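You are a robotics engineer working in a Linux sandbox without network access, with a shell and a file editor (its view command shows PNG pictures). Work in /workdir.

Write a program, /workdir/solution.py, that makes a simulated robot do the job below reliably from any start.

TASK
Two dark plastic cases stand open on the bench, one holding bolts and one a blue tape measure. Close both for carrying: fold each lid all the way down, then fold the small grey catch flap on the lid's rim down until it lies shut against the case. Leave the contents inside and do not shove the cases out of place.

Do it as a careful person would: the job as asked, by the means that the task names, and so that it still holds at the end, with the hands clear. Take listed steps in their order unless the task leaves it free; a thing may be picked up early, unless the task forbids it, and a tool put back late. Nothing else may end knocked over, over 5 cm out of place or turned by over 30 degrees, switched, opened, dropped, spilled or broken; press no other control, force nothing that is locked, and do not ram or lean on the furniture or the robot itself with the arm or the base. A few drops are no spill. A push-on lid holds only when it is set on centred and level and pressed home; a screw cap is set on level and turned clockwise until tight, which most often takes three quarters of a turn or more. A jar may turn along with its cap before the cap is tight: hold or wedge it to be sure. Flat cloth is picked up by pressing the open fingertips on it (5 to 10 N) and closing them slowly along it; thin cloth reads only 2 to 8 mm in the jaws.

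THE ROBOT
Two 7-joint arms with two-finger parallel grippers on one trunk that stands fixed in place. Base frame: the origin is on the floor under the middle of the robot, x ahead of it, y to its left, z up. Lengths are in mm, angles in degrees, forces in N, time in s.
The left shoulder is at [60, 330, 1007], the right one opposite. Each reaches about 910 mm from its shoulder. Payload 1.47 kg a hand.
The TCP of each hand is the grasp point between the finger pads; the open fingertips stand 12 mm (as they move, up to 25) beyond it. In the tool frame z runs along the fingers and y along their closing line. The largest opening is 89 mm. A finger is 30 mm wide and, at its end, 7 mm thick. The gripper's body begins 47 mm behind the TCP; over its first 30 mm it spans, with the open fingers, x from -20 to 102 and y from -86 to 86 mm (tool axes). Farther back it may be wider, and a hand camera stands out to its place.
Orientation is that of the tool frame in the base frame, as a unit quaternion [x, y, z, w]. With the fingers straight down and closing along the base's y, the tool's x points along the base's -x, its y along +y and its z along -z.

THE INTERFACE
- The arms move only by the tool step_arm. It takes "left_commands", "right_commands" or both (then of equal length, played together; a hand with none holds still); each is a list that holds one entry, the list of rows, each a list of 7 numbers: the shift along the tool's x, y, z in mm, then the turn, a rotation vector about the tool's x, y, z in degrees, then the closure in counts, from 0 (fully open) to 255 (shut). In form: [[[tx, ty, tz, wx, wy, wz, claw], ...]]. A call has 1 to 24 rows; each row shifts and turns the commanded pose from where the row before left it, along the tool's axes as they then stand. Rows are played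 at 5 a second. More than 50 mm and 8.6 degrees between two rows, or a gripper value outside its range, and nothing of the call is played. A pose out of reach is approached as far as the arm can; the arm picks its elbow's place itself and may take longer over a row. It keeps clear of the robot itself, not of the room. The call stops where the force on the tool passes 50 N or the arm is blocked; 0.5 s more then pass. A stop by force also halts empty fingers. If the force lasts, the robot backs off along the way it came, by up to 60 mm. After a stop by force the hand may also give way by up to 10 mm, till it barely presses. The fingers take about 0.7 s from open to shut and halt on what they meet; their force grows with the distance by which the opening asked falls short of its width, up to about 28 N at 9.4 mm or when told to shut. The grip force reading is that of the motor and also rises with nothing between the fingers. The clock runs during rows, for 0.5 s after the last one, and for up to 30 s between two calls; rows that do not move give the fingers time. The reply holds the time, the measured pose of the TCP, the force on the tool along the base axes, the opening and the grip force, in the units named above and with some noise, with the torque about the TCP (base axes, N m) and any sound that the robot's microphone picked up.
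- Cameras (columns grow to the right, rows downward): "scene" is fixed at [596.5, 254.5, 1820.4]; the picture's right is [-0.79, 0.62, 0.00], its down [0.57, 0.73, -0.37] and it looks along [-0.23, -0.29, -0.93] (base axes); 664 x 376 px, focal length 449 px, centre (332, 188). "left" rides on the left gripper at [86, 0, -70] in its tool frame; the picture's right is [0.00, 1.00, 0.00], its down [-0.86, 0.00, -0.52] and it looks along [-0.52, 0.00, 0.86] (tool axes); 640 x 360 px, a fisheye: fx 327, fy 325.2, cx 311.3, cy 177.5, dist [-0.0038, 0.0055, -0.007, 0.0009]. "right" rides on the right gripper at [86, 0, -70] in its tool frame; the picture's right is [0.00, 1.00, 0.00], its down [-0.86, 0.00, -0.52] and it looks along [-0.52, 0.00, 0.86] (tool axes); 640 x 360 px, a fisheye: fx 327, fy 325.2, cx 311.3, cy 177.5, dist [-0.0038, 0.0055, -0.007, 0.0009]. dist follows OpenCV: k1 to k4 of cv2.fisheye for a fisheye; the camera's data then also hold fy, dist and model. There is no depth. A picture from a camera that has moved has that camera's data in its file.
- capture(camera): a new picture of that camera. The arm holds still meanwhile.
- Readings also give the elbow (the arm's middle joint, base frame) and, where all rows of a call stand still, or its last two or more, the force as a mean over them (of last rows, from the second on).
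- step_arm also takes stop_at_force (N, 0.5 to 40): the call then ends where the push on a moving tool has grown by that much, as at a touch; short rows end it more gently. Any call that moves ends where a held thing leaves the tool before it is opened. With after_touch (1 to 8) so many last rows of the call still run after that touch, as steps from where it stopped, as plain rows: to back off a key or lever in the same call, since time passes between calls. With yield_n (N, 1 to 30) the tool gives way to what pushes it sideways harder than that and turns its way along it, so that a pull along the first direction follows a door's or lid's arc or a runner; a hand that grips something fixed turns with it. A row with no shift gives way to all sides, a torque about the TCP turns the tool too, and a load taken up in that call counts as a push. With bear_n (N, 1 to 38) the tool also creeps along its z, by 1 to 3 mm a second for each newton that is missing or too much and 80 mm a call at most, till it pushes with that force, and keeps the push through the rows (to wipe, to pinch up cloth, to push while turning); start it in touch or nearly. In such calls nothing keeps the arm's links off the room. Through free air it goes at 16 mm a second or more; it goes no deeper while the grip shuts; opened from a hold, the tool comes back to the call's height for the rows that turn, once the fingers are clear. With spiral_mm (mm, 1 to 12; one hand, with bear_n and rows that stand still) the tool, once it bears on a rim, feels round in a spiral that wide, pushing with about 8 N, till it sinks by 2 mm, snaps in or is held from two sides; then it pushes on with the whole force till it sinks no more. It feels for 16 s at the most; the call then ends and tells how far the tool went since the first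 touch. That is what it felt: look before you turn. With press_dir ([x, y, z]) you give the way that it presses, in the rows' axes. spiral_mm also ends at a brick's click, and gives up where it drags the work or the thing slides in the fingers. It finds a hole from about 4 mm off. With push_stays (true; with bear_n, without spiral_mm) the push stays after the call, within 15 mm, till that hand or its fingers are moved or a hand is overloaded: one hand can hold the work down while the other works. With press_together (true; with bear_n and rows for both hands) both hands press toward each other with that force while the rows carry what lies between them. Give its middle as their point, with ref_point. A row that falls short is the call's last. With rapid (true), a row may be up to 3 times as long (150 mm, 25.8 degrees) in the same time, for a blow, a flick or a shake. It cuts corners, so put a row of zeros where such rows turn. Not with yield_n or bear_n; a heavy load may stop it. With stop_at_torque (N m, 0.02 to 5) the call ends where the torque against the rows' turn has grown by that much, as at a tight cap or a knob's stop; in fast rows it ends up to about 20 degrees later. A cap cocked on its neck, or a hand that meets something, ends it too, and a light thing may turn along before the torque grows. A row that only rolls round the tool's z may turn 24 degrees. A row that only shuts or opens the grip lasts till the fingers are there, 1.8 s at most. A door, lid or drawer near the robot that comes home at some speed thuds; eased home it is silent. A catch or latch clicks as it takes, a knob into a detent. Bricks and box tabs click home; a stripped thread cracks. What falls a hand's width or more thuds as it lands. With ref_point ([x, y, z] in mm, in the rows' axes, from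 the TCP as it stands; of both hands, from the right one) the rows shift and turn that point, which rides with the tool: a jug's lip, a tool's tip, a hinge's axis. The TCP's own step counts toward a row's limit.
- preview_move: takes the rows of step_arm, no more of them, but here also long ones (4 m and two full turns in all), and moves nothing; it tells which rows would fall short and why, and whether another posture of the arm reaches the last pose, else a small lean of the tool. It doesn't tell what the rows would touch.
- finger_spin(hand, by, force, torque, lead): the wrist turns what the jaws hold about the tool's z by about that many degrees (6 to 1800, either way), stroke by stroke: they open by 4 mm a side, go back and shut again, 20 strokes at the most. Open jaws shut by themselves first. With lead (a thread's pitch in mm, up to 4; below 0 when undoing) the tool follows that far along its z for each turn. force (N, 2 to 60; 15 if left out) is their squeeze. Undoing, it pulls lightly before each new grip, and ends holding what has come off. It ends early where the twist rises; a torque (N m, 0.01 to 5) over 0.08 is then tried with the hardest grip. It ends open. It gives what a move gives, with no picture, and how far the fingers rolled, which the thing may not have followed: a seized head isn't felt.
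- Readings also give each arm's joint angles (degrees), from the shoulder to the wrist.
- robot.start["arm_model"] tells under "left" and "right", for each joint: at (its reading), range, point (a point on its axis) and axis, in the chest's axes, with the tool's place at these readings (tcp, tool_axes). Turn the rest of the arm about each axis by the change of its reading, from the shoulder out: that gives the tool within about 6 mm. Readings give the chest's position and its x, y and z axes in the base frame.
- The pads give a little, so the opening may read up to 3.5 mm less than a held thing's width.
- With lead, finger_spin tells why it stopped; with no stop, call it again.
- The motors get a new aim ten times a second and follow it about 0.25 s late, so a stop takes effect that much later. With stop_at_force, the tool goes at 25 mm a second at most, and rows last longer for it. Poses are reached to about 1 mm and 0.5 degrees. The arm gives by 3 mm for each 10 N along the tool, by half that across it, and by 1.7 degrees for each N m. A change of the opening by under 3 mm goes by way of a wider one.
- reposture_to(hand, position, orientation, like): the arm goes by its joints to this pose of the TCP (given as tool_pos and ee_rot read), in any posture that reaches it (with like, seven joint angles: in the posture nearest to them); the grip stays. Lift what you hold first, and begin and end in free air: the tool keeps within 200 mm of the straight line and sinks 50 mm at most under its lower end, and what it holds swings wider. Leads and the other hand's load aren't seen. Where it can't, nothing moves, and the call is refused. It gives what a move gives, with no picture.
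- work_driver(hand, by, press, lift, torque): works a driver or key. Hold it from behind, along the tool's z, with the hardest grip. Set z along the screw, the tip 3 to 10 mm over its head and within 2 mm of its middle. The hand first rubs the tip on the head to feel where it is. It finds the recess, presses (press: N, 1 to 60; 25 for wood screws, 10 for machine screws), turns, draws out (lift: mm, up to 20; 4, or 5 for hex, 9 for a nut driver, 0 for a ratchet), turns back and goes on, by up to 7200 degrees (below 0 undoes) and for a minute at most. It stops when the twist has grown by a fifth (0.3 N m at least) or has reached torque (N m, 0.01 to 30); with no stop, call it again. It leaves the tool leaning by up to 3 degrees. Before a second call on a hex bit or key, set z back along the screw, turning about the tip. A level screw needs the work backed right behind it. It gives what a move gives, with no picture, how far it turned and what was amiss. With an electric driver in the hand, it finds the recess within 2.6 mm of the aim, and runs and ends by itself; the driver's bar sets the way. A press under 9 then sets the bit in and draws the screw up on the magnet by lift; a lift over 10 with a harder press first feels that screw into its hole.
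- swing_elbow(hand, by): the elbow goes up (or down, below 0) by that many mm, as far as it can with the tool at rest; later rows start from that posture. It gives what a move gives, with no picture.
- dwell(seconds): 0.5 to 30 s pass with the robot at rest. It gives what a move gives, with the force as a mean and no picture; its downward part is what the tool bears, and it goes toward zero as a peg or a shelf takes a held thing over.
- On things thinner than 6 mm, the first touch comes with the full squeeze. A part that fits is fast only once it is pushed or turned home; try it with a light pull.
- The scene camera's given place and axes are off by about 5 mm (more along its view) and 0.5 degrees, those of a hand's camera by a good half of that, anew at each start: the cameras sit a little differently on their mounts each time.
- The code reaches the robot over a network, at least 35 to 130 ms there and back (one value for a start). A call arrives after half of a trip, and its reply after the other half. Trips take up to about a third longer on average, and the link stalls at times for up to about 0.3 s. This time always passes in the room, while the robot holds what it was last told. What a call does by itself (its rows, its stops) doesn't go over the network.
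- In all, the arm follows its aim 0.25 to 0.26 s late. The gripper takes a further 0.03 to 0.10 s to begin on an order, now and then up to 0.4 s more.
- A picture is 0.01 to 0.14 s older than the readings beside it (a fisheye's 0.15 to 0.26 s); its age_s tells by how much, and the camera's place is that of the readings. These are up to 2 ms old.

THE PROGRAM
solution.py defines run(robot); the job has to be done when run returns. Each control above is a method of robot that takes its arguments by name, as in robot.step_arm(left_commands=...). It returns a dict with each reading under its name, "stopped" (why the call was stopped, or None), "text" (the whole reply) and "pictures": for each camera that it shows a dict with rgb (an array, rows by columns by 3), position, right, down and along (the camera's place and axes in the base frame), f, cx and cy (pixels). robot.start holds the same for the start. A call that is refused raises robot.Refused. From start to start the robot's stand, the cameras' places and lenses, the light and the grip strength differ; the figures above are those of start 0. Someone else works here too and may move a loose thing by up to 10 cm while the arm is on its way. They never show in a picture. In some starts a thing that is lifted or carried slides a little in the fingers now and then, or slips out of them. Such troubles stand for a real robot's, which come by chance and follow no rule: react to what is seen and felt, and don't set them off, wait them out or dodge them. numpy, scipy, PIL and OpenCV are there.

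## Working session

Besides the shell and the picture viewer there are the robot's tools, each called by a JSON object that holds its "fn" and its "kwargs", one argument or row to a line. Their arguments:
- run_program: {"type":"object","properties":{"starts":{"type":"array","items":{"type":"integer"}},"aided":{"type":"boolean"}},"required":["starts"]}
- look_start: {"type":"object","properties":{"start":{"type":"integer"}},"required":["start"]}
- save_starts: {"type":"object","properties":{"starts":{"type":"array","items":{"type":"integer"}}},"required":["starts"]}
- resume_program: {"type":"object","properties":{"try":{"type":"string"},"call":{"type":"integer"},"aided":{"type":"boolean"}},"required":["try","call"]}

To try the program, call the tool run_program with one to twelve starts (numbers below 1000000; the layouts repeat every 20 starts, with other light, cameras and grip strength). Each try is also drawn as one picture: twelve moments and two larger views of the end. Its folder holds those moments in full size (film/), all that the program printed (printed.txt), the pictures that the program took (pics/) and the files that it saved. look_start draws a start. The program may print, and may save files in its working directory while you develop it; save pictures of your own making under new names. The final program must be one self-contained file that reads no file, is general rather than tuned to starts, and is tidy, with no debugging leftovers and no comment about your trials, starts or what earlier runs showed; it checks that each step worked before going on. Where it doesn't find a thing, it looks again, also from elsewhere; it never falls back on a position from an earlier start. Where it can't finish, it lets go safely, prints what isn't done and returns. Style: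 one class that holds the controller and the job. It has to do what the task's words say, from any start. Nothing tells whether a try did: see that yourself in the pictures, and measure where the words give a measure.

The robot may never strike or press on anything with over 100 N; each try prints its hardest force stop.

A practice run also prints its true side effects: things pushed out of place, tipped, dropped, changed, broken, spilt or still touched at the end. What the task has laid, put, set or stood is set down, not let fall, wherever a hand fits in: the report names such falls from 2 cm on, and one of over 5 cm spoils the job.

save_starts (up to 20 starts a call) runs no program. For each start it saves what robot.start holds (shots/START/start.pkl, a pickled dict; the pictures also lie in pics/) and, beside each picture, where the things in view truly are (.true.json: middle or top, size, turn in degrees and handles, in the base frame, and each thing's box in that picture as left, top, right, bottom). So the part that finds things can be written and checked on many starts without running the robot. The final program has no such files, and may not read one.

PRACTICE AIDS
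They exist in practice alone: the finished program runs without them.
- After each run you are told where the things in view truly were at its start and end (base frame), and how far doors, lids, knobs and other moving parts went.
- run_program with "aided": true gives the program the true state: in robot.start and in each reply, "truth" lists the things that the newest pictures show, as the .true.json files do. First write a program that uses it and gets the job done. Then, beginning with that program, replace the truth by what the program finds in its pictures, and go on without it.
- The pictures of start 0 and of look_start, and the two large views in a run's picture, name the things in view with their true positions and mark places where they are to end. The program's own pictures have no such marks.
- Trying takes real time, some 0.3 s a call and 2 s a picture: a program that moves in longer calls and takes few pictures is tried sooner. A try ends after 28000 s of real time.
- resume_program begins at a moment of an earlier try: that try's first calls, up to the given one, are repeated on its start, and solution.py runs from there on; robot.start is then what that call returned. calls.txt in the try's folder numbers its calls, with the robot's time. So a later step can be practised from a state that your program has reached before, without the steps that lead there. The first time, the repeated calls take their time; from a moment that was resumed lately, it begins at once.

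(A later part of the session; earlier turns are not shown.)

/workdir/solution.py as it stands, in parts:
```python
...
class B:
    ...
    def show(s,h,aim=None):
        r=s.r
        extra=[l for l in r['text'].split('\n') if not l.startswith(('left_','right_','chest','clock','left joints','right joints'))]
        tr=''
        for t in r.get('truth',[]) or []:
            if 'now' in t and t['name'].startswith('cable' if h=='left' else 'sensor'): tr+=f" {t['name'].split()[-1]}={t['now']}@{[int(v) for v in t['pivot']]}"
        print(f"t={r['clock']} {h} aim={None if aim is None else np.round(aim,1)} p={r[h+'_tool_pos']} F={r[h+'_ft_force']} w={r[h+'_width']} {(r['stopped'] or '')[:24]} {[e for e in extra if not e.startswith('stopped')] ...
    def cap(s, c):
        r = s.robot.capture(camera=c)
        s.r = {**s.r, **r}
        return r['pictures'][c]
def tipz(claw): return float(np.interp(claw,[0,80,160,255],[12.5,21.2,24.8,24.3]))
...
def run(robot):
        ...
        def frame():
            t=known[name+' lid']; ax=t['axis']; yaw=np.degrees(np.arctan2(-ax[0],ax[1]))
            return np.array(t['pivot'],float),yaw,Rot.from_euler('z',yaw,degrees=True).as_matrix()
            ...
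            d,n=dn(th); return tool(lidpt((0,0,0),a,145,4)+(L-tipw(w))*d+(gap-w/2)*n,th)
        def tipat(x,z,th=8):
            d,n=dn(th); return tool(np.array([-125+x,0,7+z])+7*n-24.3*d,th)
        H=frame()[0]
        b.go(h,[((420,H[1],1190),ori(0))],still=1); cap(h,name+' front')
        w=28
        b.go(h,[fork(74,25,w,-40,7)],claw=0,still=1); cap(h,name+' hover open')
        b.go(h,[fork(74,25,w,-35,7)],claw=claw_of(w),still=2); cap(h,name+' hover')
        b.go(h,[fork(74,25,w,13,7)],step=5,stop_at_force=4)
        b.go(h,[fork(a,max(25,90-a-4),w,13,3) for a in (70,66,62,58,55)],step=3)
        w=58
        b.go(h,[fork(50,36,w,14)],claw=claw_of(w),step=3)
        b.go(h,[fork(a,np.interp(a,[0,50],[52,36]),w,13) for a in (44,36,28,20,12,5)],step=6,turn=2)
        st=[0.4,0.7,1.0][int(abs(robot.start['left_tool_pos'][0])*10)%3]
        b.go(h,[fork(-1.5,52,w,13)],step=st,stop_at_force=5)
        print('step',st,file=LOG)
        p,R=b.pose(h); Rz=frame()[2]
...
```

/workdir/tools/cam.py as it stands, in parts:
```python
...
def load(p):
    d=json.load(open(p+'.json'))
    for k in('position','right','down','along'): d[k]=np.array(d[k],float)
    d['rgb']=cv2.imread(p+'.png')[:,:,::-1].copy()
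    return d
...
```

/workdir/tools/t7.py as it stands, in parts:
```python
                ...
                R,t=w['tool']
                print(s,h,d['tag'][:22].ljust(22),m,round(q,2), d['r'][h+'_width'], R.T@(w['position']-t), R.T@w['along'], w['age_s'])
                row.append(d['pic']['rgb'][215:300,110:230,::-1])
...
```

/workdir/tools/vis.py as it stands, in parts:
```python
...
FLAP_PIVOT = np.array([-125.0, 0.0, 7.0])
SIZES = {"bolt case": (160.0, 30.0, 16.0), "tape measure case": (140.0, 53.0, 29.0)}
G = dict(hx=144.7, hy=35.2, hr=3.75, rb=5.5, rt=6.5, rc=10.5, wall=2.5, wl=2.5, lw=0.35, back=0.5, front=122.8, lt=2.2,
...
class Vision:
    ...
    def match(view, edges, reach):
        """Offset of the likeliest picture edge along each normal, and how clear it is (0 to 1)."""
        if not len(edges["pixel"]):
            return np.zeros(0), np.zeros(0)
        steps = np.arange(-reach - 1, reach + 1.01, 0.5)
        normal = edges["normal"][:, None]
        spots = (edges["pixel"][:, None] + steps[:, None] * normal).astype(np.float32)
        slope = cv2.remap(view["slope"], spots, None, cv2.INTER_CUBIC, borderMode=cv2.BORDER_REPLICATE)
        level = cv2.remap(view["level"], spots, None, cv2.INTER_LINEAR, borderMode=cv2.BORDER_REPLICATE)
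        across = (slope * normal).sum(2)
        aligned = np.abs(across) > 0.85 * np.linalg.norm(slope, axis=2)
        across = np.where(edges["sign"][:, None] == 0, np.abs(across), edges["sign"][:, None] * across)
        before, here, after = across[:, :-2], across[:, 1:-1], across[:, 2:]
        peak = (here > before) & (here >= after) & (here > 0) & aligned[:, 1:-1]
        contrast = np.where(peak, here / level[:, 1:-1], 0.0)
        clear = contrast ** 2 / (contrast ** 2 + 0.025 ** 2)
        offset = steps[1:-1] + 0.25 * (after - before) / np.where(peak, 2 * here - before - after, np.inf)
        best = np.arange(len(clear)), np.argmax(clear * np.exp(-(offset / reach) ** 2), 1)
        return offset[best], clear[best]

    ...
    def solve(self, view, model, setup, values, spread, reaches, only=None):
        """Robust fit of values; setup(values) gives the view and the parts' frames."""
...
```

```bash
cd /workdir && cp solution.py tools/aided_old.py && cat > final.py <<'EOF'
"""Close two open carrying cases: ease each lid down, then fold its catch flap shut.

The hand cameras find a case by fitting an edge model of it to their pictures. Lengths are in
mm and angles in degrees. A case's frame lies on the bench under the middle of its hinge, with
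x pointing away from its handle and z up. Lid and flap are shut at an angle of 0.
"""
from collections import namedtuple
from itertools import product

import cv2
import numpy as np
from numpy.linalg import norm
from scipy.spatial.transform import Rotation

Case = namedtuple("Case", "name x y z yaw lid flap")
Size = namedtuple("Size", "width tray_height lid_height handle_height")
# A straight edge between two faces, rounded by radius. A drawn edge is a border on the first
# face; any other shows only as a silhouette. Sign is 1 where its outer side is the lighter one,
# -1 where it is the darker one and 0 where it may be either.
Edge = namedtuple("Edge", "part start end face other_face radius sign drawn")

X, Y, Z = np.eye(3)

# The cases. Lid and flap points are given from their own pivots, with the flap standing out.
SIZES = {"bolt case": Size(158.6, 30.0, 15.1, 9.9), "tape measure case": Size(139.5, 53.0, 26.8, 18.2)}
FRONT, BACK, WALL = -121.5, -1.8, 1.5
HANDLE_X, HANDLE_Y, HANDLE_RADIUS = -144.3, 35.1, 3.8
LABEL_X, LABEL_SHARE = (-92.9, -70.6), 0.7
FLAP_PIVOT = np.array([-125.0, 0.0, 7.0])
FLAP_PLATE = (-15.5, -10.6, 3.4), (1.6, 10.6, 4.9)
FLAP_END = (-17.7, -10.6, -2.5), (-15.5, 10.6, 8.7)
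HOOK = FLAP_PIVOT + (-17.7, 0.0, -2.5)
LID_SHUT, LID_UP, FLAP_SHUT, FLAP_OUT = 2.0, 55.0, 9.0, 90.0

# The robot. How far the fingertips reach beyond the TCP depends on the opening.
SIDES = {"left": 1, "right": -1}
DOWN = np.diag([-1.0, 1.0, -1.0])
OPEN, WIDE, NARROW, SHUT = 88.8, 58.0, 28.0, 0.0
TIP_REACH = (0.0, 33.0, 61.0, 75.0, 89.0), (24.3, 24.8, 21.2, 17.6, 12.5)
TIP_THICKNESS = 7.0
ROWS_PER_CALL = 24

# The search. Places are those of the left hand, and mirrored for the right one.
USUAL_BENCH_HEIGHT = 900.0
REST = (330.0, 280.0, 1250.0)
LOOKOUTS = REST, (400.0, 90.0, 1220.0), (450.0, 330.0, 1200.0), (300.0, 120.0, 1330.0)
GOOD_FIT = 0.6
ROUNDS = 12


def turn(axis, degrees):
    return Rotation.from_rotvec(axis * degrees, degrees=True).as_matrix()


class CaseCloser:
    """Finds the cases, moves the arms and does the job. One hand works while the other rests."""

    def __init__(self, robot):
        self.robot = robot
        self.readings = robot.start
        self.hand = "left"
        self.clicked = False
        self.mounts = {}
        self.models = {name: self.case_model(size) for name, size in SIZES.items()}
        self.fingers = self.finger_model()

    # ------------------------------------------------------------------ the job

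    def run(self):
        for self.hand in SIDES:
            self.clear_hand()
        for name in SIZES:
            try:
                self.close(name)
                print(f"The {name} is closed and its catch is shut.")
            except (RuntimeError, self.robot.Refused) as trouble:
                print(f"Not done: the {name} is not closed and latched: {trouble}.")
            self.clear_hand()

    def close(self, name):
        """Take one step at a time, each from a close look that also checks the step before."""
        case = self.find(name)
        for _ in range(ROUNDS):
            self.travel(self.fork_pose(case, case.lid, NARROW, -42, 7) if case.lid > LID_UP
                        else self.tip_pose(case, -11, 50))
            seen = self.look(name, case)
            if not seen or not self.alike(seen, case):
                case = self.find(name, seen or case)
            elif seen.lid > LID_UP:
                self.lower_lid(seen)
                case = seen._replace(lid=0.0)
            elif seen.lid > LID_SHUT:
                raise RuntimeError("its lid is ajar")
            elif seen.flap > FLAP_SHUT:
                self.fold_flap(seen)
                case = seen._replace(flap=0.0)
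            else:
                return
        raise RuntimeError("its lid is still up" if case.lid > LID_SHUT else "its flap was not seen shut")

    def lower_lid(self, case):
        """Straddle the flap, tip the lid forward and let it sink with its hook on the near finger."""
        self.move([], NARROW, pause=2)
        if not self.move([self.fork_pose(case, case.lid, NARROW, 11, 7)], NARROW, step=5, guard=4):
            self.back_off(NARROW)
            return
        tipping = [self.fork_pose(case, lid, NARROW, 11, 3) for lid in np.linspace(case.lid - 4, 55, 5)]
        sinking = [self.fork_pose(case, lid, WIDE, 11.5) for lid in (44, 36, 28, 20, 12, 4)]
        lowered = (self.move(tipping, NARROW, step=3, guard=8)
                   and self.move([self.fork_pose(case, 50, WIDE, 12)], WIDE, step=3, guard=8)
                   and self.move(sinking, WIDE, step=5, guard=8)
                   and self.move([self.fork_pose(case, -1.8, WIDE, 11.5)], WIDE, step=0.4, guard=5))
        if not lowered:
            self.back_off(WIDE)
            return
        place, axes = self.pose()
        heading = turn(Z, case.yaw)
        self.move([(place + heading @ shift, axes) for shift in ((-25, 0, 0), (-35, 0, 50))], WIDE, step=12)

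    def fold_flap(self, case):
        """Stroke the flap down with the shut fingertips, then nudge it in until it clicks."""
        self.move([], SHUT, pause=2)
        self.clicked = False
        if self.move([self.tip_pose(case, -10, 14)], SHUT, step=10):
            for ahead in range(-10, -5):
                if not self.move([self.tip_pose(case, ahead, -17)], SHUT, step=2, guard=6) or self.clicked:
                    break
        place, axes = self.pose()
        self.move([(place + turn(Z, case.yaw) @ (-8, 0, 5), axes), self.tip_pose(case, -11, 50)], SHUT, step=10)

    def find(self, name, last_seen=None):
        """The case as seen from in front of it, with the hand on its side waiting there."""
        case = last_seen and self.face(last_seen)
        for lookout, hand in product(LOOKOUTS, SIDES):
            if case:
                break
            self.use(hand)
            self.travel(self.own_side(lookout))
            glimpse = self.look(name)
            case = glimpse and self.face(glimpse)
        if not case:
            raise RuntimeError("it was not found")
        return case

    def face(self, case):
        self.use("left" if case.y > 0 else "right")
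        axes, origin = self.frames(case)["tray"]
        self.travel((origin + axes @ (-180, 0, 290), axes @ DOWN))
        return self.look(case.name, case)

    def alike(self, case, other):
        """Whether lid and flap pivot lie where they were thought to be."""
        return (norm(self.frames(case)["flap"][1] - self.frames(other)["flap"][1]) < 12
                and abs(case.yaw - other.yaw) < 5 and (case.lid > LID_UP) == (other.lid > LID_UP))

    # ------------------------------------------------------------------ poses of the hand

    def leaning_pose(self, case, point, lean, along, toward):
        """Fingers one behind the other and leaning forward; the TCP is set off from the point
        along the fingers and across them toward the robot."""
        tilt = turn(Z, case.yaw) @ turn(Y, -lean)
        return point - tilt @ (toward, 0, along), tilt @ DOWN @ turn(Z, -90 * SIDES[self.hand])

    def fork_pose(self, case, lid, opening, depth, gap=0.0):
        """Fingertips depth past the flap's hook at this lid angle, the near finger gap off it."""
        axes, origin = self.frames(case._replace(lid=lid))["lid"]
        lean = np.interp(lid, (0, 50, 61, 75, 110), (52, 36, 25, 25, -10))
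        return self.leaning_pose(case, origin + axes @ HOOK, lean,
                                 depth - np.interp(opening, *TIP_REACH), gap - opening / 2)

    def tip_pose(self, case, ahead, above):
        """Far edge of the shut fingertips at this offset from the flap's pivot."""
        point = self.frames(case)["flap"][1] + turn(Z, case.yaw) @ (ahead, 0, above)
        return self.leaning_pose(case, point, 8, -np.interp(SHUT, *TIP_REACH), TIP_THICKNESS)

    def own_side(self, place):
        return np.multiply(place, (1, SIDES[self.hand], 1)), DOWN

    # ------------------------------------------------------------------ moving

    def pose(self):
        return (np.array(self.readings[f"{self.hand}_tool_pos"], float),
                Rotation.from_quat(self.readings[f"{self.hand}_ee_rot"]).as_matrix())

    def move(self, path, opening, step=35.0, guard=None, pause=0):
        """Go through the poses by step mm a row, stopping at a push of guard N. True on arrival."""
        place, axes = self.pose()
        rows = []
        for goal, goal_axes in path:
            twist = Rotation.from_matrix(axes.T @ goal_axes).as_rotvec(degrees=True)
            count = 1 + int(max(norm(goal - place) / step, norm(twist) / min(7.0, step)))
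            for _ in range(count):
                rows.append([*(axes.T @ (goal - place) / count), *(twist / count)])
                axes = axes @ turn(twist, 1 / count)
            place = goal
        claw = round(255 * (1 - opening / OPEN))
        rows = [[*map(float, row), claw] for row in rows + pause * [np.zeros(6)]]
        limit = {"stop_at_force": guard} if guard else {}
        for first in range(0, len(rows), ROWS_PER_CALL):
            commands = {f"{self.hand}_commands": [rows[first:first + ROWS_PER_CALL]]}
            self.readings = self.robot.step_arm(**commands, **limit)
            self.clicked |= "click" in self.readings["text"]
            if self.readings["stopped"]:
                return False
        return norm(self.pose()[0] - place) < 5

    def travel(self, pose):
        if not self.move([pose], OPEN, pause=2):
            raise RuntimeError(f"the {self.hand} hand could not get to {np.round(pose[0]).tolist()}")

    def back_off(self, opening):
        place, axes = self.pose()
        self.move([(place - 50 * axes[:, 2], axes)], opening, step=10)

    def use(self, hand):
        if hand != self.hand:
            self.travel(self.own_side(REST))
            self.hand = hand

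    def clear_hand(self):
        try:
            self.travel(self.own_side(REST))
        except (RuntimeError, self.robot.Refused) as trouble:
            print(f"Not done: the {self.hand} hand is not back at rest: {trouble}.")

    # ------------------------------------------------------------------ seeing

    def look(self, name, expected=None):
        """Take a picture with the open hand; the case as it shows there, or None."""
        self.readings = self.robot.capture(camera=self.hand)
        return self.recognise(self.calibrated(self.readings["pictures"][self.hand]), name, expected)

    def recognise(self, view, name, expected):
        if expected:
            case = self.fit_case(view, expected)
            if self.support(view, case) > GOOD_FIT:
                return case
        guesses = self.guess_from_handles(view, name, expected.z if expected else USUAL_BENCH_HEIGHT)
        case = max((self.fit_case(view, guess) for guess in guesses), key=lambda fit: self.support(view, fit))
        return case if self.support(view, case) > GOOD_FIT else None

    def calibrated(self, picture):
        """The picture's gradients and camera, whose place on the hand is taken from where the
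        open fingers show. The clearest sight of them so far counts."""
        place, axes = self.pose()
        grey = np.asarray(picture["rgb"], np.float32).mean(axis=2)
        view = {**picture, "tool": (axes, place),
                "axes": np.column_stack([picture["right"], picture["down"], picture["along"]]),
                "slope": np.dstack(np.gradient(cv2.GaussianBlur(grey, (0, 0), 0.9))[::-1]),
                "level": cv2.GaussianBlur(grey, (0, 0), 2) + 8}

        def setup(mount):
            return {**view, "eye": place + axes @ mount}, {"finger": view["tool"]}

        def clarity(mount, slack=1.2):
            return self.agreement(self.fingers, *setup(mount), slack=slack)

        given = axes.T @ (picture["position"] - place)
        guesses = sorted((given + shift for shift in product(range(-8, 9, 2), repeat=3)),
                         key=lambda mount: -clarity(mount, 2.5))
        fits = [self.fit_edges(self.fingers, setup, guess, (3, 3, 3), (6, 4, 3, 2)) for guess in guesses[:5]]
        mount = max(fits, key=clarity)
        if self.hand not in self.mounts or clarity(mount) > self.mounts[self.hand][1]:
            self.mounts[self.hand] = mount, clarity(mount)
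        return setup(self.mounts[self.hand][0])[0]

    def guess_from_handles(self, view, name, bench):
        """Rough cases behind the darkest U shapes in a plan view of the bench."""
        cell, half = 1.5, 36
        xs, ys = np.arange(250, 850, cell), np.arange(-600, 600, cell)
        plane = np.dstack(np.broadcast_arrays(xs[:, None], ys, bench + SIZES[name].handle_height))
        plan = cv2.remap(np.log(view["rgb"].mean(axis=2) + 8).astype(np.float32),
                         self.project(view, plane).astype(np.float32), None, cv2.INTER_LINEAR)
        ridges = cv2.morphologyEx(plan, cv2.MORPH_BLACKHAT, cv2.getStructuringElement(cv2.MORPH_ELLIPSE, (11, 11)))
        bow = np.array([(FRONT - HANDLE_X - 4, -HANDLE_Y, 0), (0, -HANDLE_Y, 0),
                        (0, HANDLE_Y, 0), (FRONT - HANDLE_X - 4, HANDLE_Y, 0)])
        yaws, scores = np.arange(-49, 50, 7), []
        for yaw in yaws:
            corners = np.round(half + (bow @ turn(Z, yaw).T)[:, 1::-1] / cell).astype(np.int32)
            shape = cv2.polylines(np.zeros((2 * half + 1,) * 2, np.float32), [corners], False, 1.0, 4)
            scores.append(cv2.matchTemplate(np.minimum(ridges, 0.5), cv2.GaussianBlur(shape, (0, 0), 1.2)
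                                            - 2 * cv2.GaussianBlur(shape, (0, 0), 5), cv2.TM_CCORR))
        scores, guesses = np.array(scores), []
        for _ in range(12):
            k, i, j = np.unravel_index(scores.argmax(), scores.shape)
            scores[:, max(0, i - 15):i + 15, max(0, j - 15):j + 15] = -np.inf
            origin = (xs[i + half], ys[j + half], bench) - HANDLE_X * turn(Z, yaws[k])[:, 0]
            guesses.append(self.fit_tray(view, Case(name, *origin, yaws[k], 0.0, FLAP_OUT)))
        return sorted(guesses, key=lambda case: -self.support(view, case, ("tray", "handle")))[:3]

    def fit_tray(self, view, case):
        return self.refine(view, case, {"x": 10, "y": 10, "yaw": 5}, (8, 5, 3), ("tray", "handle"))

    def fit_case(self, view, guess):
        """Fit the tray from several sides, then the lid's angle, then all of it, then the flap."""
        shifts = (0, 0), (7, 0), (-7, 0), (0, 7), (0, -7)
        trays = [self.fit_tray(view, guess._replace(x=guess.x + dx, y=guess.y + dy)) for dx, dy in shifts]
        tray = max(trays, key=lambda case: self.support(view, case, ("tray", "handle")))
        lids = (tray._replace(lid=lid) for lid in np.arange(0, 111, 1.5))
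        lids = sorted(lids, key=lambda case: -self.support(view, case, slack=2.5))
        fits = [self.refine(view, case, {"x": 3, "y": 3, "z": 3, "yaw": 2, "lid": 3}, (5, 4, 3, 2))
                for case in (guess, *lids[:3])]
        case = max(fits, key=lambda fit: self.support(view, fit))
        flaps = (case._replace(flap=flap) for flap in np.arange(0, FLAP_OUT + 1, 2))
        return max(flaps, key=lambda fit: self.support(view, fit, ("flap",)))

    def refine(self, view, case, spreads, reaches, parts=None):
        def changed(values):
            return case._replace(**dict(zip(spreads, values)))

        return changed(self.fit_edges(self.models[case.name], lambda values: (view, self.frames(changed(values))),
                                      [getattr(case, key) for key in spreads], list(spreads.values()), reaches, parts))

    def support(self, view, case, parts=None, slack=1.2):
        return self.agreement(self.models[case.name], view, self.frames(case), parts, slack)

    # ------------------------------------------------------------------ fitting edge models

    def agreement(self, model, view, frames, parts=None, slack=1.2):
        """Share of the model's visible outline that lies within slack pixels of a picture edge."""
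        outline = self.outline(model, view, frames, parts)
        offset, clear = self.match(view, outline, 2 * slack)
        return np.sum(clear * np.exp(-0.5 * (offset / slack) ** 2)) / (len(clear) + 10)

    def fit_edges(self, model, setup, values, spreads, reaches, parts=None):
        """Robust least squares on values, which setup turns into a view and the parts' frames.
        Each round seeks edges within its reach in pixels; spreads hold values near their start."""
        first = values = np.array(values, float)
        prior = 1.0 / np.square(spreads)
        for reach in reaches:
            view, frames = setup(values)
            outline = self.outline(model, view, frames, parts)
            offset, clear = self.match(view, outline, reach)
            slopes = []
            for nudge in 0.01 * np.eye(len(values)):
                view, frames = setup(values + nudge)
                pixels = self.project(view, self.to_base(frames, outline["part"], outline["local"]))
                slopes.append(((pixels - outline["pixel"]) * outline["normal"]).sum(axis=1) / 0.01)
            slopes, change = np.array(slopes), np.zeros(len(values))
            for scale in np.geomspace(reach, max(0.6, reach / 5), 5):
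                weighted = slopes * clear / (1 + ((offset - change @ slopes) / scale) ** 2) ** 2
                change = np.linalg.solve(weighted @ slopes.T + np.diag(prior),
                                         weighted @ offset + prior * (first - values))
            values = values + change
        return values

    @staticmethod
    def match(view, outline, reach):
        """Offset of the likeliest picture edge along each normal, and how clear it is (0 to 1)."""
        if not len(outline["pixel"]):
            return np.zeros(0), np.zeros(0)
        steps = np.arange(-reach - 1, reach + 1.01, 0.5)
        normal, sign = outline["normal"][:, None], outline["sign"][:, None]
        spots = (outline["pixel"][:, None] + steps[:, None] * normal).astype(np.float32)
        slope, level = (cv2.remap(view[key], spots, None, cv2.INTER_CUBIC, borderMode=cv2.BORDER_REPLICATE)
                        for key in ("slope", "level"))
        across = (slope * normal).sum(axis=2)
        parallel = np.abs(across) > 0.85 * norm(slope, axis=2)
        across = np.where(sign == 0, np.abs(across), sign * across)
        before, here, after = across[:, :-2], across[:, 1:-1], across[:, 2:]
        peak = (here > before) & (here >= after) & (here > 0) & parallel[:, 1:-1]
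        contrast = np.where(peak, here / level[:, 1:-1], 0.0)
        clear = contrast ** 2 / (contrast ** 2 + 0.025 ** 2)
        offset = steps[1:-1] + 0.25 * (after - before) / np.where(peak, 2 * here - before - after, np.inf)
        best = np.arange(len(clear)), np.argmax(clear * np.exp(-(offset / reach) ** 2), axis=1)
        return offset[best], clear[best]

    def outline(self, model, view, frames, parts=None):
        """The model's edge points that show in the view, with their pixels and outward normals."""
        part, drawn = model["part"], model["drawn"]
        point = self.to_base(frames, part, model["point"])
        tangent, face, other_face = (self.to_base(frames, part, model[key], shifted=False)
                                     for key in ("tangent", "face", "other_face"))
        ray = (point - view["eye"]) / norm(point - view["eye"], axis=1, keepdims=True)
        out = np.cross(tangent, ray)
        shows = (norm(out, axis=1) > 0.2) & np.isin(part, parts or list(frames))
        out /= norm(out, axis=1, keepdims=True) + 1e-9
        out *= np.sign((out * np.where(drawn[:, None], other_face, face + other_face)).sum(axis=1))[:, None]
        shows &= np.where(drawn, (ray * face).sum(axis=1) < -0.2,
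                          np.minimum((out * face).sum(axis=1), (out * other_face).sum(axis=1)) >= 0)
        point += model["radius"][:, None] * out
        for owner, low, high in model["solids"]:
            hidden = self.behind(view["eye"], point, frames.get(owner, view["tool"]), low, high)
            shows &= ~hidden | ((part == owner) & (owner != "flap"))
        pixel = self.project(view, point)
        shows &= (pixel > 4).all(axis=1) & (pixel < np.array(view["level"].shape[::-1]) - 5).all(axis=1)
        part, point, pixel = part[shows], point[shows], pixel[shows]
        run, outward = (self.project(view, point + 0.1 * way[shows]) - pixel for way in (tangent, out))
        normal = run[:, ::-1] * (1, -1) / norm(run, axis=1, keepdims=True)
        normal *= np.sign((normal * outward).sum(axis=1))[:, None]
        inverse = {key: (axes.T, -axes.T @ origin) for key, (axes, origin) in frames.items()}
        return {"part": part, "local": self.to_base(inverse, part, point), "pixel": pixel,
                "normal": normal, "sign": model["sign"][shows]}

    @staticmethod
    def project(view, points):
        x, y, z = np.moveaxis((points - view["eye"]) @ view["axes"], -1, 0)
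        radius = np.hypot(x, y) + 1e-9
        angle = np.arctan2(radius, z)
        scale = angle * np.polyval([*view["dist"][::-1], 1.0], angle ** 2) / radius
        return np.stack([view["cx"] + view["f"] * scale * x, view["cy"] + view["fy"] * scale * y], axis=-1)

    @staticmethod
    def behind(eye, points, frame, low, high):
        """Which points a box hides from the eye."""
        axes, origin = frame
        start, end = (points - origin) @ axes, (eye - origin) @ axes
        a, b = (np.array([low, high])[:, None] - start) / (end - start + 1e-9)
        return np.maximum(np.minimum(a, b).max(axis=1), 0) < np.minimum(np.maximum(a, b).min(axis=1), 1)

    @staticmethod
    def to_base(frames, parts, vectors, shifted=True):
        result = np.zeros_like(vectors)
        for part, (axes, origin) in frames.items():
            result[parts == part] = vectors[parts == part] @ axes.T + (origin if shifted else 0)
        return result

    @staticmethod
    def frames(case):
        """Axes and origin of each part of the case in the base frame."""
        tray = turn(Z, case.yaw), np.array([case.x, case.y, case.z])
        lid = tray[0] @ turn(Y, case.lid), tray[1] + SIZES[case.name].tray_height * Z
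        flap = lid[0] @ turn(Y, case.flap - FLAP_OUT), lid[1] + lid[0] @ FLAP_PIVOT
        return {"tray": tray, "handle": tray, "lid": lid, "flap": flap}

    # ------------------------------------------------------------------ the edge models

    def case_model(self, size):
        half = size.width / 2
        tray = (FRONT, -half, 0), (BACK, half, size.tray_height)
        lid = (FRONT, -half, 0), (BACK, half, size.lid_height)
        # A rim shows as the border of the dark inside; the hinge blurs the edges next to it.
        edges = [edge for edge in self.box_edges("tray", *tray, 1, corner=8.8, bottom=2.0) if edge.other_face[2] <= 0]
        edges += [edge for edge in self.box_edges("lid", *lid, 0, corner=8.8, top=3.8)
                  if edge.other_face[2] >= 0 or edge.face[1]]
        edges += self.border_edges("tray", (FRONT + WALL, BACK), half - WALL, size.tray_height, Z, 1, 8)[:3]
        edges += self.border_edges("lid", (FRONT + 0.4, BACK), half, 0, -Z, 1, 8)[:1]
        edges += self.border_edges("lid", LABEL_X, LABEL_SHARE * half, size.lid_height, Z, -1, 1)
        edges += self.box_edges("flap", *FLAP_PLATE, 0) + self.box_edges("flap", *FLAP_END, 0)
        bars = [((HANDLE_X, 8 - HANDLE_Y), (HANDLE_X, HANDLE_Y - 8), X)]
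        bars += [((HANDLE_X + 8, y), (FRONT - 3, y), Y) for y in (-HANDLE_Y, HANDLE_Y)]
        edges += [Edge("handle", (*start, size.handle_height), (*end, size.handle_height),
                       side * way, side * way, HANDLE_RADIUS, 1, False)
                  for (start, end, way), side in product(bars, (-1, 1))]
        solids = [(part, np.subtract(low, margin), np.add(high, margin)) for part, (low, high), margin in
                  (("tray", tray, 0.3), ("lid", lid, 0.3), ("flap", FLAP_PLATE, -0.3), ("flap", FLAP_END, -0.3))]
        solids += [("hand", (-17, side * inner, -60), (17, side * outer, reach))
                   for side, (inner, outer, reach) in product((-1, 1), ((42, 55, 15), (38, 90, -8)))]
        return self.sampled(edges, solids)

    def finger_model(self):
        edges = [edge for low, high in ((-52.5, -44.9), (44.9, 52.5))
                 for edge in self.box_edges("finger", (-15, low, -2.8), (15, high, 11.2), 1)
                 if edge.other_face[2] >= 0]
        return self.sampled(edges, [])

    @staticmethod
    def box_edges(part, low, high, sign, corner=0.0, bottom=0.0, top=0.0):
        """The twelve edges of a box, with the upright, bottom and top ones rounded as given."""
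        edges = []
        for (along, i, j), side_i, side_j in product(((0, 1, 2), (1, 0, 2), (2, 0, 1)), (-1, 1), (-1, 1)):
            radius = corner if along == 2 else bottom if side_j < 0 else top
            start, end = np.array(low, float), np.array(high, float)
            for k, side in ((i, side_i), (j, side_j)):
                start[k] = end[k] = low[k] + radius if side < 0 else high[k] - radius
            start[along] += bottom if along == 2 else corner
            end[along] -= top if along == 2 else corner
            edges.append(Edge(part, start, end, side_i * np.eye(3)[i], side_j * np.eye(3)[j], radius, sign, False))
        return edges

    @staticmethod
    def border_edges(part, xs, half, z, face, sign, trim):
        """Front, sides and back of a level rectangle, each cut short by trim at its ends."""
        front, back = (Edge(part, (x, trim - half, z), (x, half - trim, z), face, way, 0.0, sign, True)
                       for x, way in zip(xs, (-X, X)))
        sides = (Edge(part, (xs[0] + trim, side * half, z), (xs[1] - trim, side * half, z),
                      face, side * Y, 0.0, sign, True) for side in (-1, 1))
        return [front, *sides, back]

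    @staticmethod
    def sampled(edges, solids):
        """Points along the edges, closer together on small parts, and the boxes that may hide them."""
        rows = []
        for edge in edges:
            run = np.subtract(edge.end, edge.start)
            count = max(2, round(norm(run) / (2 if edge.part in ("flap", "finger") else 4)))
            rows += [{**edge._asdict(), "point": edge.start + run * (k + 0.5) / count, "tangent": run / norm(run)}
                     for k in range(count)]
        return {"solids": solids, **{key: np.array([row[key] for row in rows]) for key in rows[0]}}


def run(robot):
    CaseCloser(robot).run()
EOF
cat > tools/v1.py <<'EOF'
import sys,pickle,time,numpy as np
sys.path.insert(0,'.'); import final as F
from types import SimpleNamespace as NS
np.set_printoptions(precision=2,suppress=True,linewidth=220)
NAME={'cable case':'bolt case','sensor case':'tape measure case'}
def tc(tr,n):
    t=tr[n+' lid'];c=tr[n+' catch'];ax=t['axis']
    return F.Case(NAME[n],t['pivot'][0],t['pivot'][1],900.,float(np.degrees(np.arctan2(-ax[0],ax[1]))),t['now'],c['now'])
def err(C,w,e,c):
    K=lambda c:C.frames(c)['flap'][1]
    return np.r_[K(e)-K(c),e.z-c.z,e.yaw-c.yaw,e.lid-c.lid,e.flap-c.flap,C.support(w,e)]
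if __name__=='__main__':
    rng=np.random.default_rng(0);E={};T={}
    for s in range(1,13):
        D=pickle.load(open(f'runs/007_start{s}/data.pkl','rb')); C=F.CaseCloser(NS(start=None))
        for d in D:
            h=C.hand=d['cam'];C.readings=d['r'];t0=time.time()
            if d['r'][h+'_width']>85: w=C.calibrated(d['pic'])
            elif d['tag'].endswith('done'):
                m=C.mounts[h];C.mounts[h]=(m[0],9);w=C.calibrated(d['pic']);C.mounts[h]=m
            else: continue
            T.setdefault('cal',[]).append(time.time()-t0)
            n='cable case' if h=='left' else 'sensor case';c=tc(d['truth'],n);t0=time.time()
            if d['tag'] in('start',) or d['tag'].endswith('park'): g=None
            else: g=c._replace(x=c.x+rng.normal()*3,y=c.y+rng.normal()*3,z=c.z+rng.normal(),yaw=c.yaw+rng.normal(),lid=c.lid+rng.normal()*1.5)
            e=C.recognise(w,c.name,g); T.setdefault(g is None,[]).append(time.time()-t0)
            if e is None: print('MISS',s,h,d['tag'],round(C.support(w,c),2)); continue
            E.setdefault(d['tag']+' '+h[0],[]).append(err(C,w,e,c))
    for k,e in E.items():
        e=np.array(e); print(k.ljust(26),'mean',e.mean(0),'max',np.abs(e[:,:-1]).max(0),'minsup',e[:,-1].min().round(2))
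    print({k:np.mean(t).round(2) for k,t in T.items()})
EOF
time python tools/v1.py
```

```text
MISS 1 left start 0.79
MISS 1 right start 0.78
MISS 1 left cable case park 0.72
MISS 1 right sensor case park 0.63
MISS 2 left start 0.74
MISS 2 right start 0.83
MISS 2 left cable case park 0.65
MISS 2 right sensor case park 0.75
MISS 3 left start 0.73
MISS 3 right start 0.57
MISS 3 left cable case done 0.59
MISS 3 left cable case park 0.52
MISS 3 right sensor case park 0.44
MISS 4 left start 0.68
MISS 4 right start 0.73
MISS 4 left cable case done 0.54
MISS 4 left cable case park 0.57
MISS 4 right sensor case park 0.54
MISS 5 left start 0.79
MISS 5 right start 0.43
MISS 5 left cable case park 0.82
MISS 5 right sensor case park 0.38
MISS 6 left start 0.78
MISS 6 right start 0.74
MISS 6 left cable case park 0.79
MISS 6 right sensor case park 0.67
MISS 7 left start 0.33
MISS 7 right start 0.53
MISS 7 left cable case park 0.29
MISS 7 right sensor case park 0.6
MISS 8 left start 0.81
MISS 8 right start 0.61
MISS 8 left cable case park 0.75
MISS 8 right sensor case park 0.41
MISS 9 left start 0.68
MISS 9 right start 0.71
MISS 9 left cable case park 0.74
MISS 9 right sensor case park 0.78
MISS 10 left start 0.83
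MISS 10 right start 0.8
MISS 10 left cable case park 0.78
MISS 10 right sensor case park 0.72
MISS 11 left start 0.71
MISS 11 right start 0.43
MISS 11 left cable case park 0.61
MISS 11 right sensor case done 0.5
MISS 11 right sensor case park 0.36
MISS 12 left start 0.52
MISS 12 right start 0.81
MISS 12 left cable case park 0.35
MISS 12 right sensor case park 0.76
cable case front l         mean [-0.26 -0.32 -0.   -0.02 -0.    0.03 -0.83  0.83] max [1.69 1.65 1.53 1.56 0.36 0.3  4.  ] minsup 0.82
cable case hover open l    mean [ 0.22 -0.65  0.07  0.11 -0.16 -0.08  0.    0.74] max [0.86 1.85 0.82 0.77 0.45 0.44 0.  ] minsup 0.72
cable case shut open l     mean [ 0.08 -0.07 -0.41 -0.87  0.2   0.21  0.    0.76] max [0.73 1.02 0.73 2.38 0.61 0.76 0.  ] minsup 0.68
cable case done l          mean [ 0.17 -0.11 -0.37 -0.88  0.11  0.24  1.34  0.67] max [0.83 1.56 0.86 1.66 0.58 0.52 2.  ] minsup 0.61
sensor case front r        mean [-0.2  -0.41  0.15  0.1  -0.05  0.09 -0.83  0.84] max [1.57 2.5  1.38 1.47 0.38 0.28 6.  ] minsup 0.81
sensor case hover open r   mean [-0.1   0.22 -0.    0.02  0.01 -0.05  0.    0.86] max [0.73 1.27 0.82 0.97 0.39 0.39 0.  ] minsup 0.82
sensor case shut open r    mean [ 0.17  0.24  0.1  -0.41 -0.05  0.23  0.    0.8 ] max [0.54 0.77 0.59 1.61 0.37 0.71 0.  ] minsup 0.78
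sensor case done r         mean [ 0.    0.27  0.27 -0.34 -0.04  0.28  0.85  0.72] max [0.99 1.07 0.55 1.46 0.68 0.7  2.  ] minsup 0.64
{'cal': np.float64(0.38), True: np.float64(1.03), False: np.float64(0.38)}
real	2m21.852s
user	2m20.812s
sys	0m0.598s
```

```bash
cd /workdir && cat > tools/v2.py <<'EOF'
import sys; sys.path.insert(0,'tools')
from v1 import *
import cv2
D=pickle.load(open(f'runs/007_start1/data.pkl','rb')); C=F.CaseCloser(NS(start=None))
d=D[0];C.hand='left';C.readings=d['r'];w=C.calibrated(d['pic'])
mt=cv2.matchTemplate; keep=[]
def spy(a,b,m):
    r=mt(a,b,m); keep.append((a,b,r)); return r
cv2.matchTemplate=spy
ft=C.fit_tray
def spy2(v,c):
    r=ft(v,c); print(np.array(c[1:5]),np.array(r[1:5]),C.support(v,r,('tray','handle'))); return r
C.fit_tray=spy2
print(C.guess_from_handles(w,'bolt case',900), tc(d['truth'],'cable case'))
a,b,r=keep[7]; n=lambda x:(255*(x-x.min())/(np.ptp(x))).astype(np.uint8)
A=n(a); A[:73,:73]=n(b); R=np.zeros_like(A); R[36:-36,36:-36]=n(r)
cv2.imwrite('viz/a.png',np.hstack([A,R]))
EOF
python tools/v2.py
```

```text
[ 502.51 -485.59  900.     14.  ] [ 502.8  -486.62  900.     14.29] 0.0033779355653400255
[ 503.2  -627.27  900.    -35.  ] [ 503.2  -627.27  900.    -35.  ] 0.0
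[ 478.51 -574.91  900.    -14.  ] [ 478.51 -574.91  900.    -14.  ] 0.0001356030803708931
[ 478.51 -466.09  900.     14.  ] [ 479.17 -468.71  900.     14.83] 0.0008603301713059372
[ 563.2  -460.23  900.     35.  ] [ 559.71 -464.95  900.     35.71] 0.03560218630326589
[ 503.2  -604.77  900.    -35.  ] [ 503.98 -603.68  900.    -35.42] 0.011987277594367941
[ 431.2  -613.77  900.    -35.  ] [ 431.2  -613.77  900.    -35.  ] 0.0
[ 479.2  -628.77  900.    -35.  ] [ 479.2  -628.77  900.    -35.  ] 0.0
[ 527.2  -621.27  900.    -35.  ] [ 527.19 -621.29  900.    -34.99] 0.0
[ 457.72 -523.09  900.     -7.  ] [ 456.91 -523.95  900.     -6.68] 0.015025306958755537
[ 435.91 -413.76  900.     28.  ] [ 436.52 -414.93  900.     28.54] 0.0031553505171223535
[ 455.67 -386.1   900.     49.  ] [ 464.96 -373.33  900.     52.14] 0.041962116371826556
[Case(name='bolt case', x=np.float64(464.9628640417002), y=np.float64(-373.33393874728887), z=np.float64(900.0), yaw=np.float64(52.14039426680241), lid=0.0, flap=90.0), Case(name='bolt case', x=np.float64(559.7105008627987), y=np.float64(-464.9475931215687), z=np.float64(900.0), yaw=np.float64(35.70765181965988), lid=0.0, flap=90.0), Case(name='bolt case', x=np.float64(456.914931468964), y=np.float64(-523.9529900616072), z=np.float64(900.0), yaw=np.float64(-6.6772658487621905), lid=0.0, flap=90.0)] Case(name='bolt case', x=592.0, y=100.0, z=900.0, yaw=-0.0, lid=73.9, flap=90.0)
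```

View /workdir/viz/a.png

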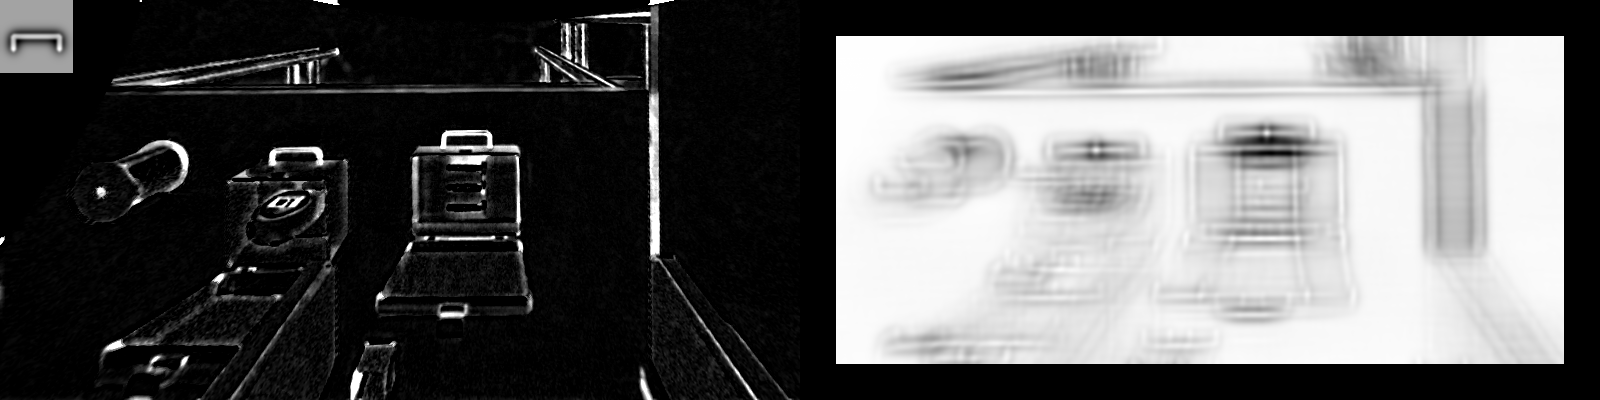

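```bash
cd /workdir && python - <<'EOF'
s=open('final.py').read()
old=s[s.index("        ridges = cv2.morphologyEx(plan"):s.index("        for _ in range(12):")]
new='''        ridges = np.minimum(cv2.morphologyEx(plan, cv2.MORPH_BLACKHAT, np.ones((9, 9))), 0.5)

        def bar_score(ends, yaw):
            ends = np.round(half + (np.array(ends) @ turn(Z, yaw)[:2, :2].T)[:, ::-1] / cell).astype(int)
            bar = cv2.line(np.zeros((2 * half + 1,) * 2, np.float32), *ends.tolist(), 1.0, 3)
            shape = (cv2.GaussianBlur(bar, (0, 0), 1.2) - cv2.GaussianBlur(bar, (0, 0), 4)) / bar.sum()
            return cv2.matchTemplate(ridges, shape, cv2.TM_CCORR)

        bars = [((0, -HANDLE_Y), (0, HANDLE_Y))] + [((5, y), (16, y)) for y in (-HANDLE_Y, HANDLE_Y)]
        yaws = np.arange(-48, 49, 6)
        scores = np.array([np.min([bar_score(ends, yaw) for ends in bars], axis=0) for yaw in yaws])
        guesses = []
'''
s=s.replace(old,new).replace("            if self.support(view, case) > GOOD_FIT:","            if self.support(view, case) > GOOD_FIT:")
open('final.py','w').write(s)
s=open('tools/v1.py').read()
s=s.replace("round(C.support(w,c),2))","round(C.support(w,c),2),err(C,w,C.fit_case(w,c),c))")
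open('tools/v1.py','w').write(s)
EOF
time python tools/v1.py
```

```text
MISS 3 left cable case done 0.59 [ 0.16  0.17 -0.57 -1.15  0.08  0.27  2.    0.64]
MISS 4 left cable case done 0.54 [-0.12 -1.66 -0.01 -0.86  0.57  0.39  0.    0.65]
start l                    mean [-2.03 -0.46  0.99  1.13 -0.01 -0.28 -0.5   0.84] max [3.75 2.09 2.56 2.7  0.54 0.5  4.  ] minsup 0.83
start r                    mean [-0.3  -1.04 -0.5  -0.48 -0.09 -0.05 -1.    0.83] max [2.   4.07 2.03 2.09 0.44 0.37 4.  ] minsup 0.75
cable case front l         mean [-0.26 -0.32 -0.   -0.02 -0.    0.03 -0.83  0.83] max [1.69 1.65 1.53 1.56 0.36 0.3  4.  ] minsup 0.82
cable case hover open l    mean [ 0.22 -0.65  0.07  0.11 -0.16 -0.08  0.    0.74] max [0.86 1.85 0.82 0.77 0.45 0.44 0.  ] minsup 0.72
cable case shut open l     mean [ 0.08 -0.07 -0.41 -0.87  0.2   0.21  0.    0.76] max [0.73 1.02 0.73 2.38 0.61 0.76 0.  ] minsup 0.68
cable case done l          mean [ 0.17 -0.11 -0.37 -0.88  0.11  0.24  1.34  0.67] max [0.83 1.56 0.86 1.66 0.58 0.52 2.  ] minsup 0.61
cable case park l          mean [-1.09 -0.32 -1.03 -0.2   0.18 -0.38  1.45  0.8 ] max [4.21 3.34 2.09 2.16 0.72 0.96 9.9 ] minsup 0.76
sensor case front r        mean [-0.2  -0.41  0.15  0.1  -0.05  0.09 -0.83  0.84] max [1.57 2.5  1.38 1.47 0.38 0.28 6.  ] minsup 0.81
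sensor case hover open r   mean [-0.1   0.22 -0.    0.02  0.01 -0.05  0.    0.86] max [0.73 1.27 0.82 0.97 0.39 0.39 0.  ] minsup 0.82
sensor case shut open r    mean [ 0.17  0.24  0.1  -0.41 -0.05  0.23  0.    0.8 ] max [0.54 0.77 0.59 1.61 0.37 0.71 0.  ] minsup 0.78
sensor case done r         mean [-0.03  0.32  0.24 -0.36 -0.04  0.28  0.94  0.72] max [0.99 1.07 0.55 1.46 0.68 0.7  2.  ] minsup 0.64
sensor case park r         mean [-0.36 -1.34 -1.42 -0.28  0.07 -0.52  5.61  0.79] max [ 3.47  4.09  2.79  2.24  0.38  1.03 60.  ] minsup 0.73
{'cal': np.float64(0.38), True: np.float64(1.28), False: np.float64(0.39)}
real	2m35.098s
user	2m34.270s
sys	0m0.813s
```

```bash
cd /workdir && python - <<'EOF'
s=open('final.py').read()
old=s[s.index("        shifts = (0, 0), (7, 0)"):s.index("        case = max(fits, key=lambda fit: self.support(view, fit))")]
new='''        near = [guess._replace(x=guess.x + dx, y=guess.y + dy) for dx, dy in ((0, 0), (6, 0), (-6, 0), (0, 6), (0, -6))]
        tray = max((self.fit_tray(view, case) for case in near),
                   key=lambda case: self.support(view, case, ("tray", "handle")))
        lids = sorted((tray._replace(lid=lid) for lid in np.arange(0, 111, 1.5)),
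                      key=lambda case: -self.support(view, case, slack=2.5))
        fits = [self.refine(view, case, {"x": 3, "y": 3, "z": 3, "yaw": 2, "lid": 3}, (8, 5, 4, 3, 2))
                for case in near + lids[:3]]
'''
s=s.replace(old,new)
open('final.py','w').write(s)
EOF
cat > tools/v3.py <<'EOF'
import sys,json; sys.path.insert(0,'tools')
from v1 import *
E=[];W=[]
for s in map(int,sys.argv[1:]):
    st=pickle.load(open(f'shots/{s}/start.pkl','rb')); C=F.CaseCloser(NS(start=st))
    import glob
    tr={}
    for f in glob.glob(f'shots/{s}/**/*.true.json',recursive=True):
        j=json.load(open(f)); j=j if isinstance(j,list) else j.get('things',j)
        for t in j: tr[t['name']]=t
    for h in('left','right'):
        C.hand=h;w=C.calibrated(st['pictures'][h])
        cs={n:tc(tr,n) for n in NAME}
        for n,c in cs.items():
            e=C.recognise(w,c.name,None)
            o=[k for k in cs.values() if k.name!=c.name][0]
            wr=C.support(w,C.fit_case(w,o._replace(name=c.name))); W.append(wr)
            if e is None: print('MISS',s,h,n,round(C.support(w,C.fit_case(w,c)),2),'dy',round(c.y-st[h+'_tool_pos'][1]));continue
            r=err(C,w,e,c);E.append(r)
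            if np.abs(r[:3]).max()>6 or abs(r[5])>3: print('BAD',s,h,n,r)
E=np.array(E);print(len(E),np.abs(E).max(0),E[:,-1].min(),'wrong model max',np.sort(W)[-4:])
EOF
(python tools/v3.py 0 1 2 3 4 5 6 7 8 9 10 11 12 13 14 15 16 17 18 19 > viz/v3.txt 2>&1 &) ; OMP_NUM_THREADS=1 python tools/v1.py; sleep 20; cat viz/v3.txt
```

```text
start l                    mean [-2.03 -0.46  0.99  1.13 -0.01 -0.28 -0.67  0.84] max [3.7  2.1  2.56 2.7  0.55 0.49 4.  ] minsup 0.83
start r                    mean [-0.27 -1.03 -0.52 -0.5  -0.09 -0.04 -1.    0.83] max [2.   4.07 2.03 2.09 0.44 0.37 4.  ] minsup 0.75
cable case front l         mean [-0.26 -0.31  0.   -0.01  0.    0.03 -0.83  0.83] max [1.69 1.64 1.52 1.55 0.36 0.26 4.  ] minsup 0.82
cable case hover open l    mean [ 0.23 -0.64  0.05  0.09 -0.16 -0.07  0.    0.74] max [0.88 1.81 0.8  0.77 0.44 0.42 0.  ] minsup 0.72
cable case shut open l     mean [ 0.08 -0.08 -0.41 -0.87  0.2   0.21  0.    0.76] max [0.72 1.02 0.81 2.4  0.62 0.73 0.  ] minsup 0.68
cable case done l          mean [ 0.16 -0.11 -0.4  -0.92  0.15  0.24  1.62  0.67] max [0.83 1.56 0.84 1.66 0.68 0.52 2.  ] minsup 0.61
cable case park l          mean [-1.18 -0.29 -0.93 -0.07  0.18 -0.39  0.95  0.81] max [3.76 2.98 2.08 2.19 0.72 0.85 5.9 ] minsup 0.76
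sensor case front r        mean [-0.19 -0.41  0.14  0.1  -0.06  0.1  -0.67  0.84] max [1.37 2.49 1.35 1.44 0.36 0.27 6.  ] minsup 0.81
sensor case hover open r   mean [-0.09  0.21 -0.02  0.    0.01 -0.05  0.    0.86] max [0.7  1.23 0.83 1.01 0.39 0.39 0.  ] minsup 0.82
sensor case shut open r    mean [ 0.17  0.24  0.1  -0.4  -0.06  0.23  0.    0.8 ] max [0.54 0.77 0.59 1.61 0.37 0.71 0.  ] minsup 0.78
sensor case done r         mean [-0.04  0.32  0.24 -0.36 -0.04  0.27  0.78  0.72] max [0.99 1.07 0.55 1.46 0.68 0.7  2.  ] minsup 0.64
sensor case park r         mean [-0.43 -1.4  -1.35 -0.18  0.1  -0.54  5.44  0.79] max [ 3.8   4.41  3.21  3.01  0.64  1.   60.  ] minsup 0.73
{'cal': np.float64(0.38), True: np.float64(1.54), False: np.float64(0.47)}
BAD 1 left sensor case [  6.3   -1.33  -0.51  -1.18   0.43   1.46 -90.     0.86]
BAD 7 left sensor case [  4.21  -3.2    0.09  -1.27  -0.02   3.2  -90.     0.86]
BAD 12 left sensor case [ 10.62  -3.49  -0.28  -2.31  -0.14   5.26 -90.     0.84]
BAD 18 left sensor case [  7.81  -2.83  -0.04  -1.08   0.33   2.38 -90.     0.84]
80 [10.62  4.08  3.43  3.98  0.55  5.26 90.    0.88] 0.7494630332110732 wrong model max [0.52 0.53 0.54 0.54]
```

```bash
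cd /workdir && python - <<'EOF'
s=open('final.py').read()
old=s[s.index("        if expected:\n            case = self.fit_case(view, expected)"):s.index("    def calibrated(")]
new='''        """Fit the case where it is expected; unless that fits closely, search the whole view too."""
        fits = [self.fit_case(view, expected)] if expected else []
        if not fits or self.support(view, fits[0]) < CLOSE_FIT:
            guesses = self.guess_from_handles(view, name, expected.z if expected else USUAL_BENCH_HEIGHT)
            fits += [self.fit_case(view, guess) for guess in guesses]
        case = max(fits, key=lambda fit: self.support(view, fit))
        return case if self.support(view, case) > FAIR_FIT else None

'''
s=s.replace(old,new).replace("GOOD_FIT = 0.6","CLOSE_FIT, FAIR_FIT = 0.7, 0.57")
open('final.py','w').write(s)
EOF
cat > tools/dev.py <<'EOF'


import pickle
LOG = open('log.txt', 'w')
TN = {'bolt case': 'cable case', 'tape measure case': 'sensor case'}
class Dev(CaseCloser):
    known = {}
    data = []
    def note(self):
        for t in self.readings.get('truth') or []:
            if 'pivot' in t: self.known[t['name']] = t
    def tr(self, name):
        self.note()
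        t, c = self.known.get(TN[name] + ' lid'), self.known.get(TN[name] + ' catch')
        if not t or not c: return ''
        return f"true {t['pivot']} yaw {np.degrees(np.arctan2(-t['axis'][0], t['axis'][1])):.1f} lid {t['now']} flap {c['now']}"
    def recognise(self, view, name, expected):
        c = super().recognise(view, name, expected)
        print('LOOK', self.hand, name[:4], c and np.round(c[1:], 1).tolist(), c and round(self.support(view, c), 2), self.tr(name),
              'mount', np.round(self.mounts[self.hand][0], 1), round(self.mounts[self.hand][1], 2), file=LOG, flush=True)
        self.data.append(dict(hand=self.hand, name=name, expected=expected and tuple(expected), got=c and tuple(c), truth=dict(self.known), mount=self.mounts[self.hand],
                              pic=self.readings['pictures'][self.hand], r={k: v for k, v in self.readings.items() if k not in ('pictures', 'truth', 'text')}))
        return c
    def move(self, path, opening, **kw):
        sounds = []
        real = self.robot.step_arm
        class Spy:
            Refused = self.robot.Refused
            def step_arm(_, **k):
                r = real(**k); sounds.extend(l[:90] for l in r['text'].split('\n') if 'heard' in l or 'reach' in l); return r
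        robot, self.robot = self.robot, Spy()
        try: ok = super().move(path, opening, **kw)
        finally: self.robot = robot
        r, h = self.readings, self.hand; self.note()
        off = np.round(self.pose()[0] - path[-1][0], 1).tolist() if path else ''
        print(f"  t={r['clock']} {h[0]} ok={int(ok)} p={np.round(r[h + '_tool_pos']).astype(int).tolist()} off={off} F={r[h + '_ft_force']} w={r[h + '_width']} {(r['stopped'] or '')[:60]} {sounds or ''}", file=LOG, flush=True)
        return ok
    def before(self): pass
def run(robot):
    d = Dev(robot); d.note(); d.before()
    try: d.run()
    finally: pickle.dump(d.data, open('data.pkl', 'wb'))
EOF
cat final.py tools/dev.py > solution.py
```

```text
(no output)
```

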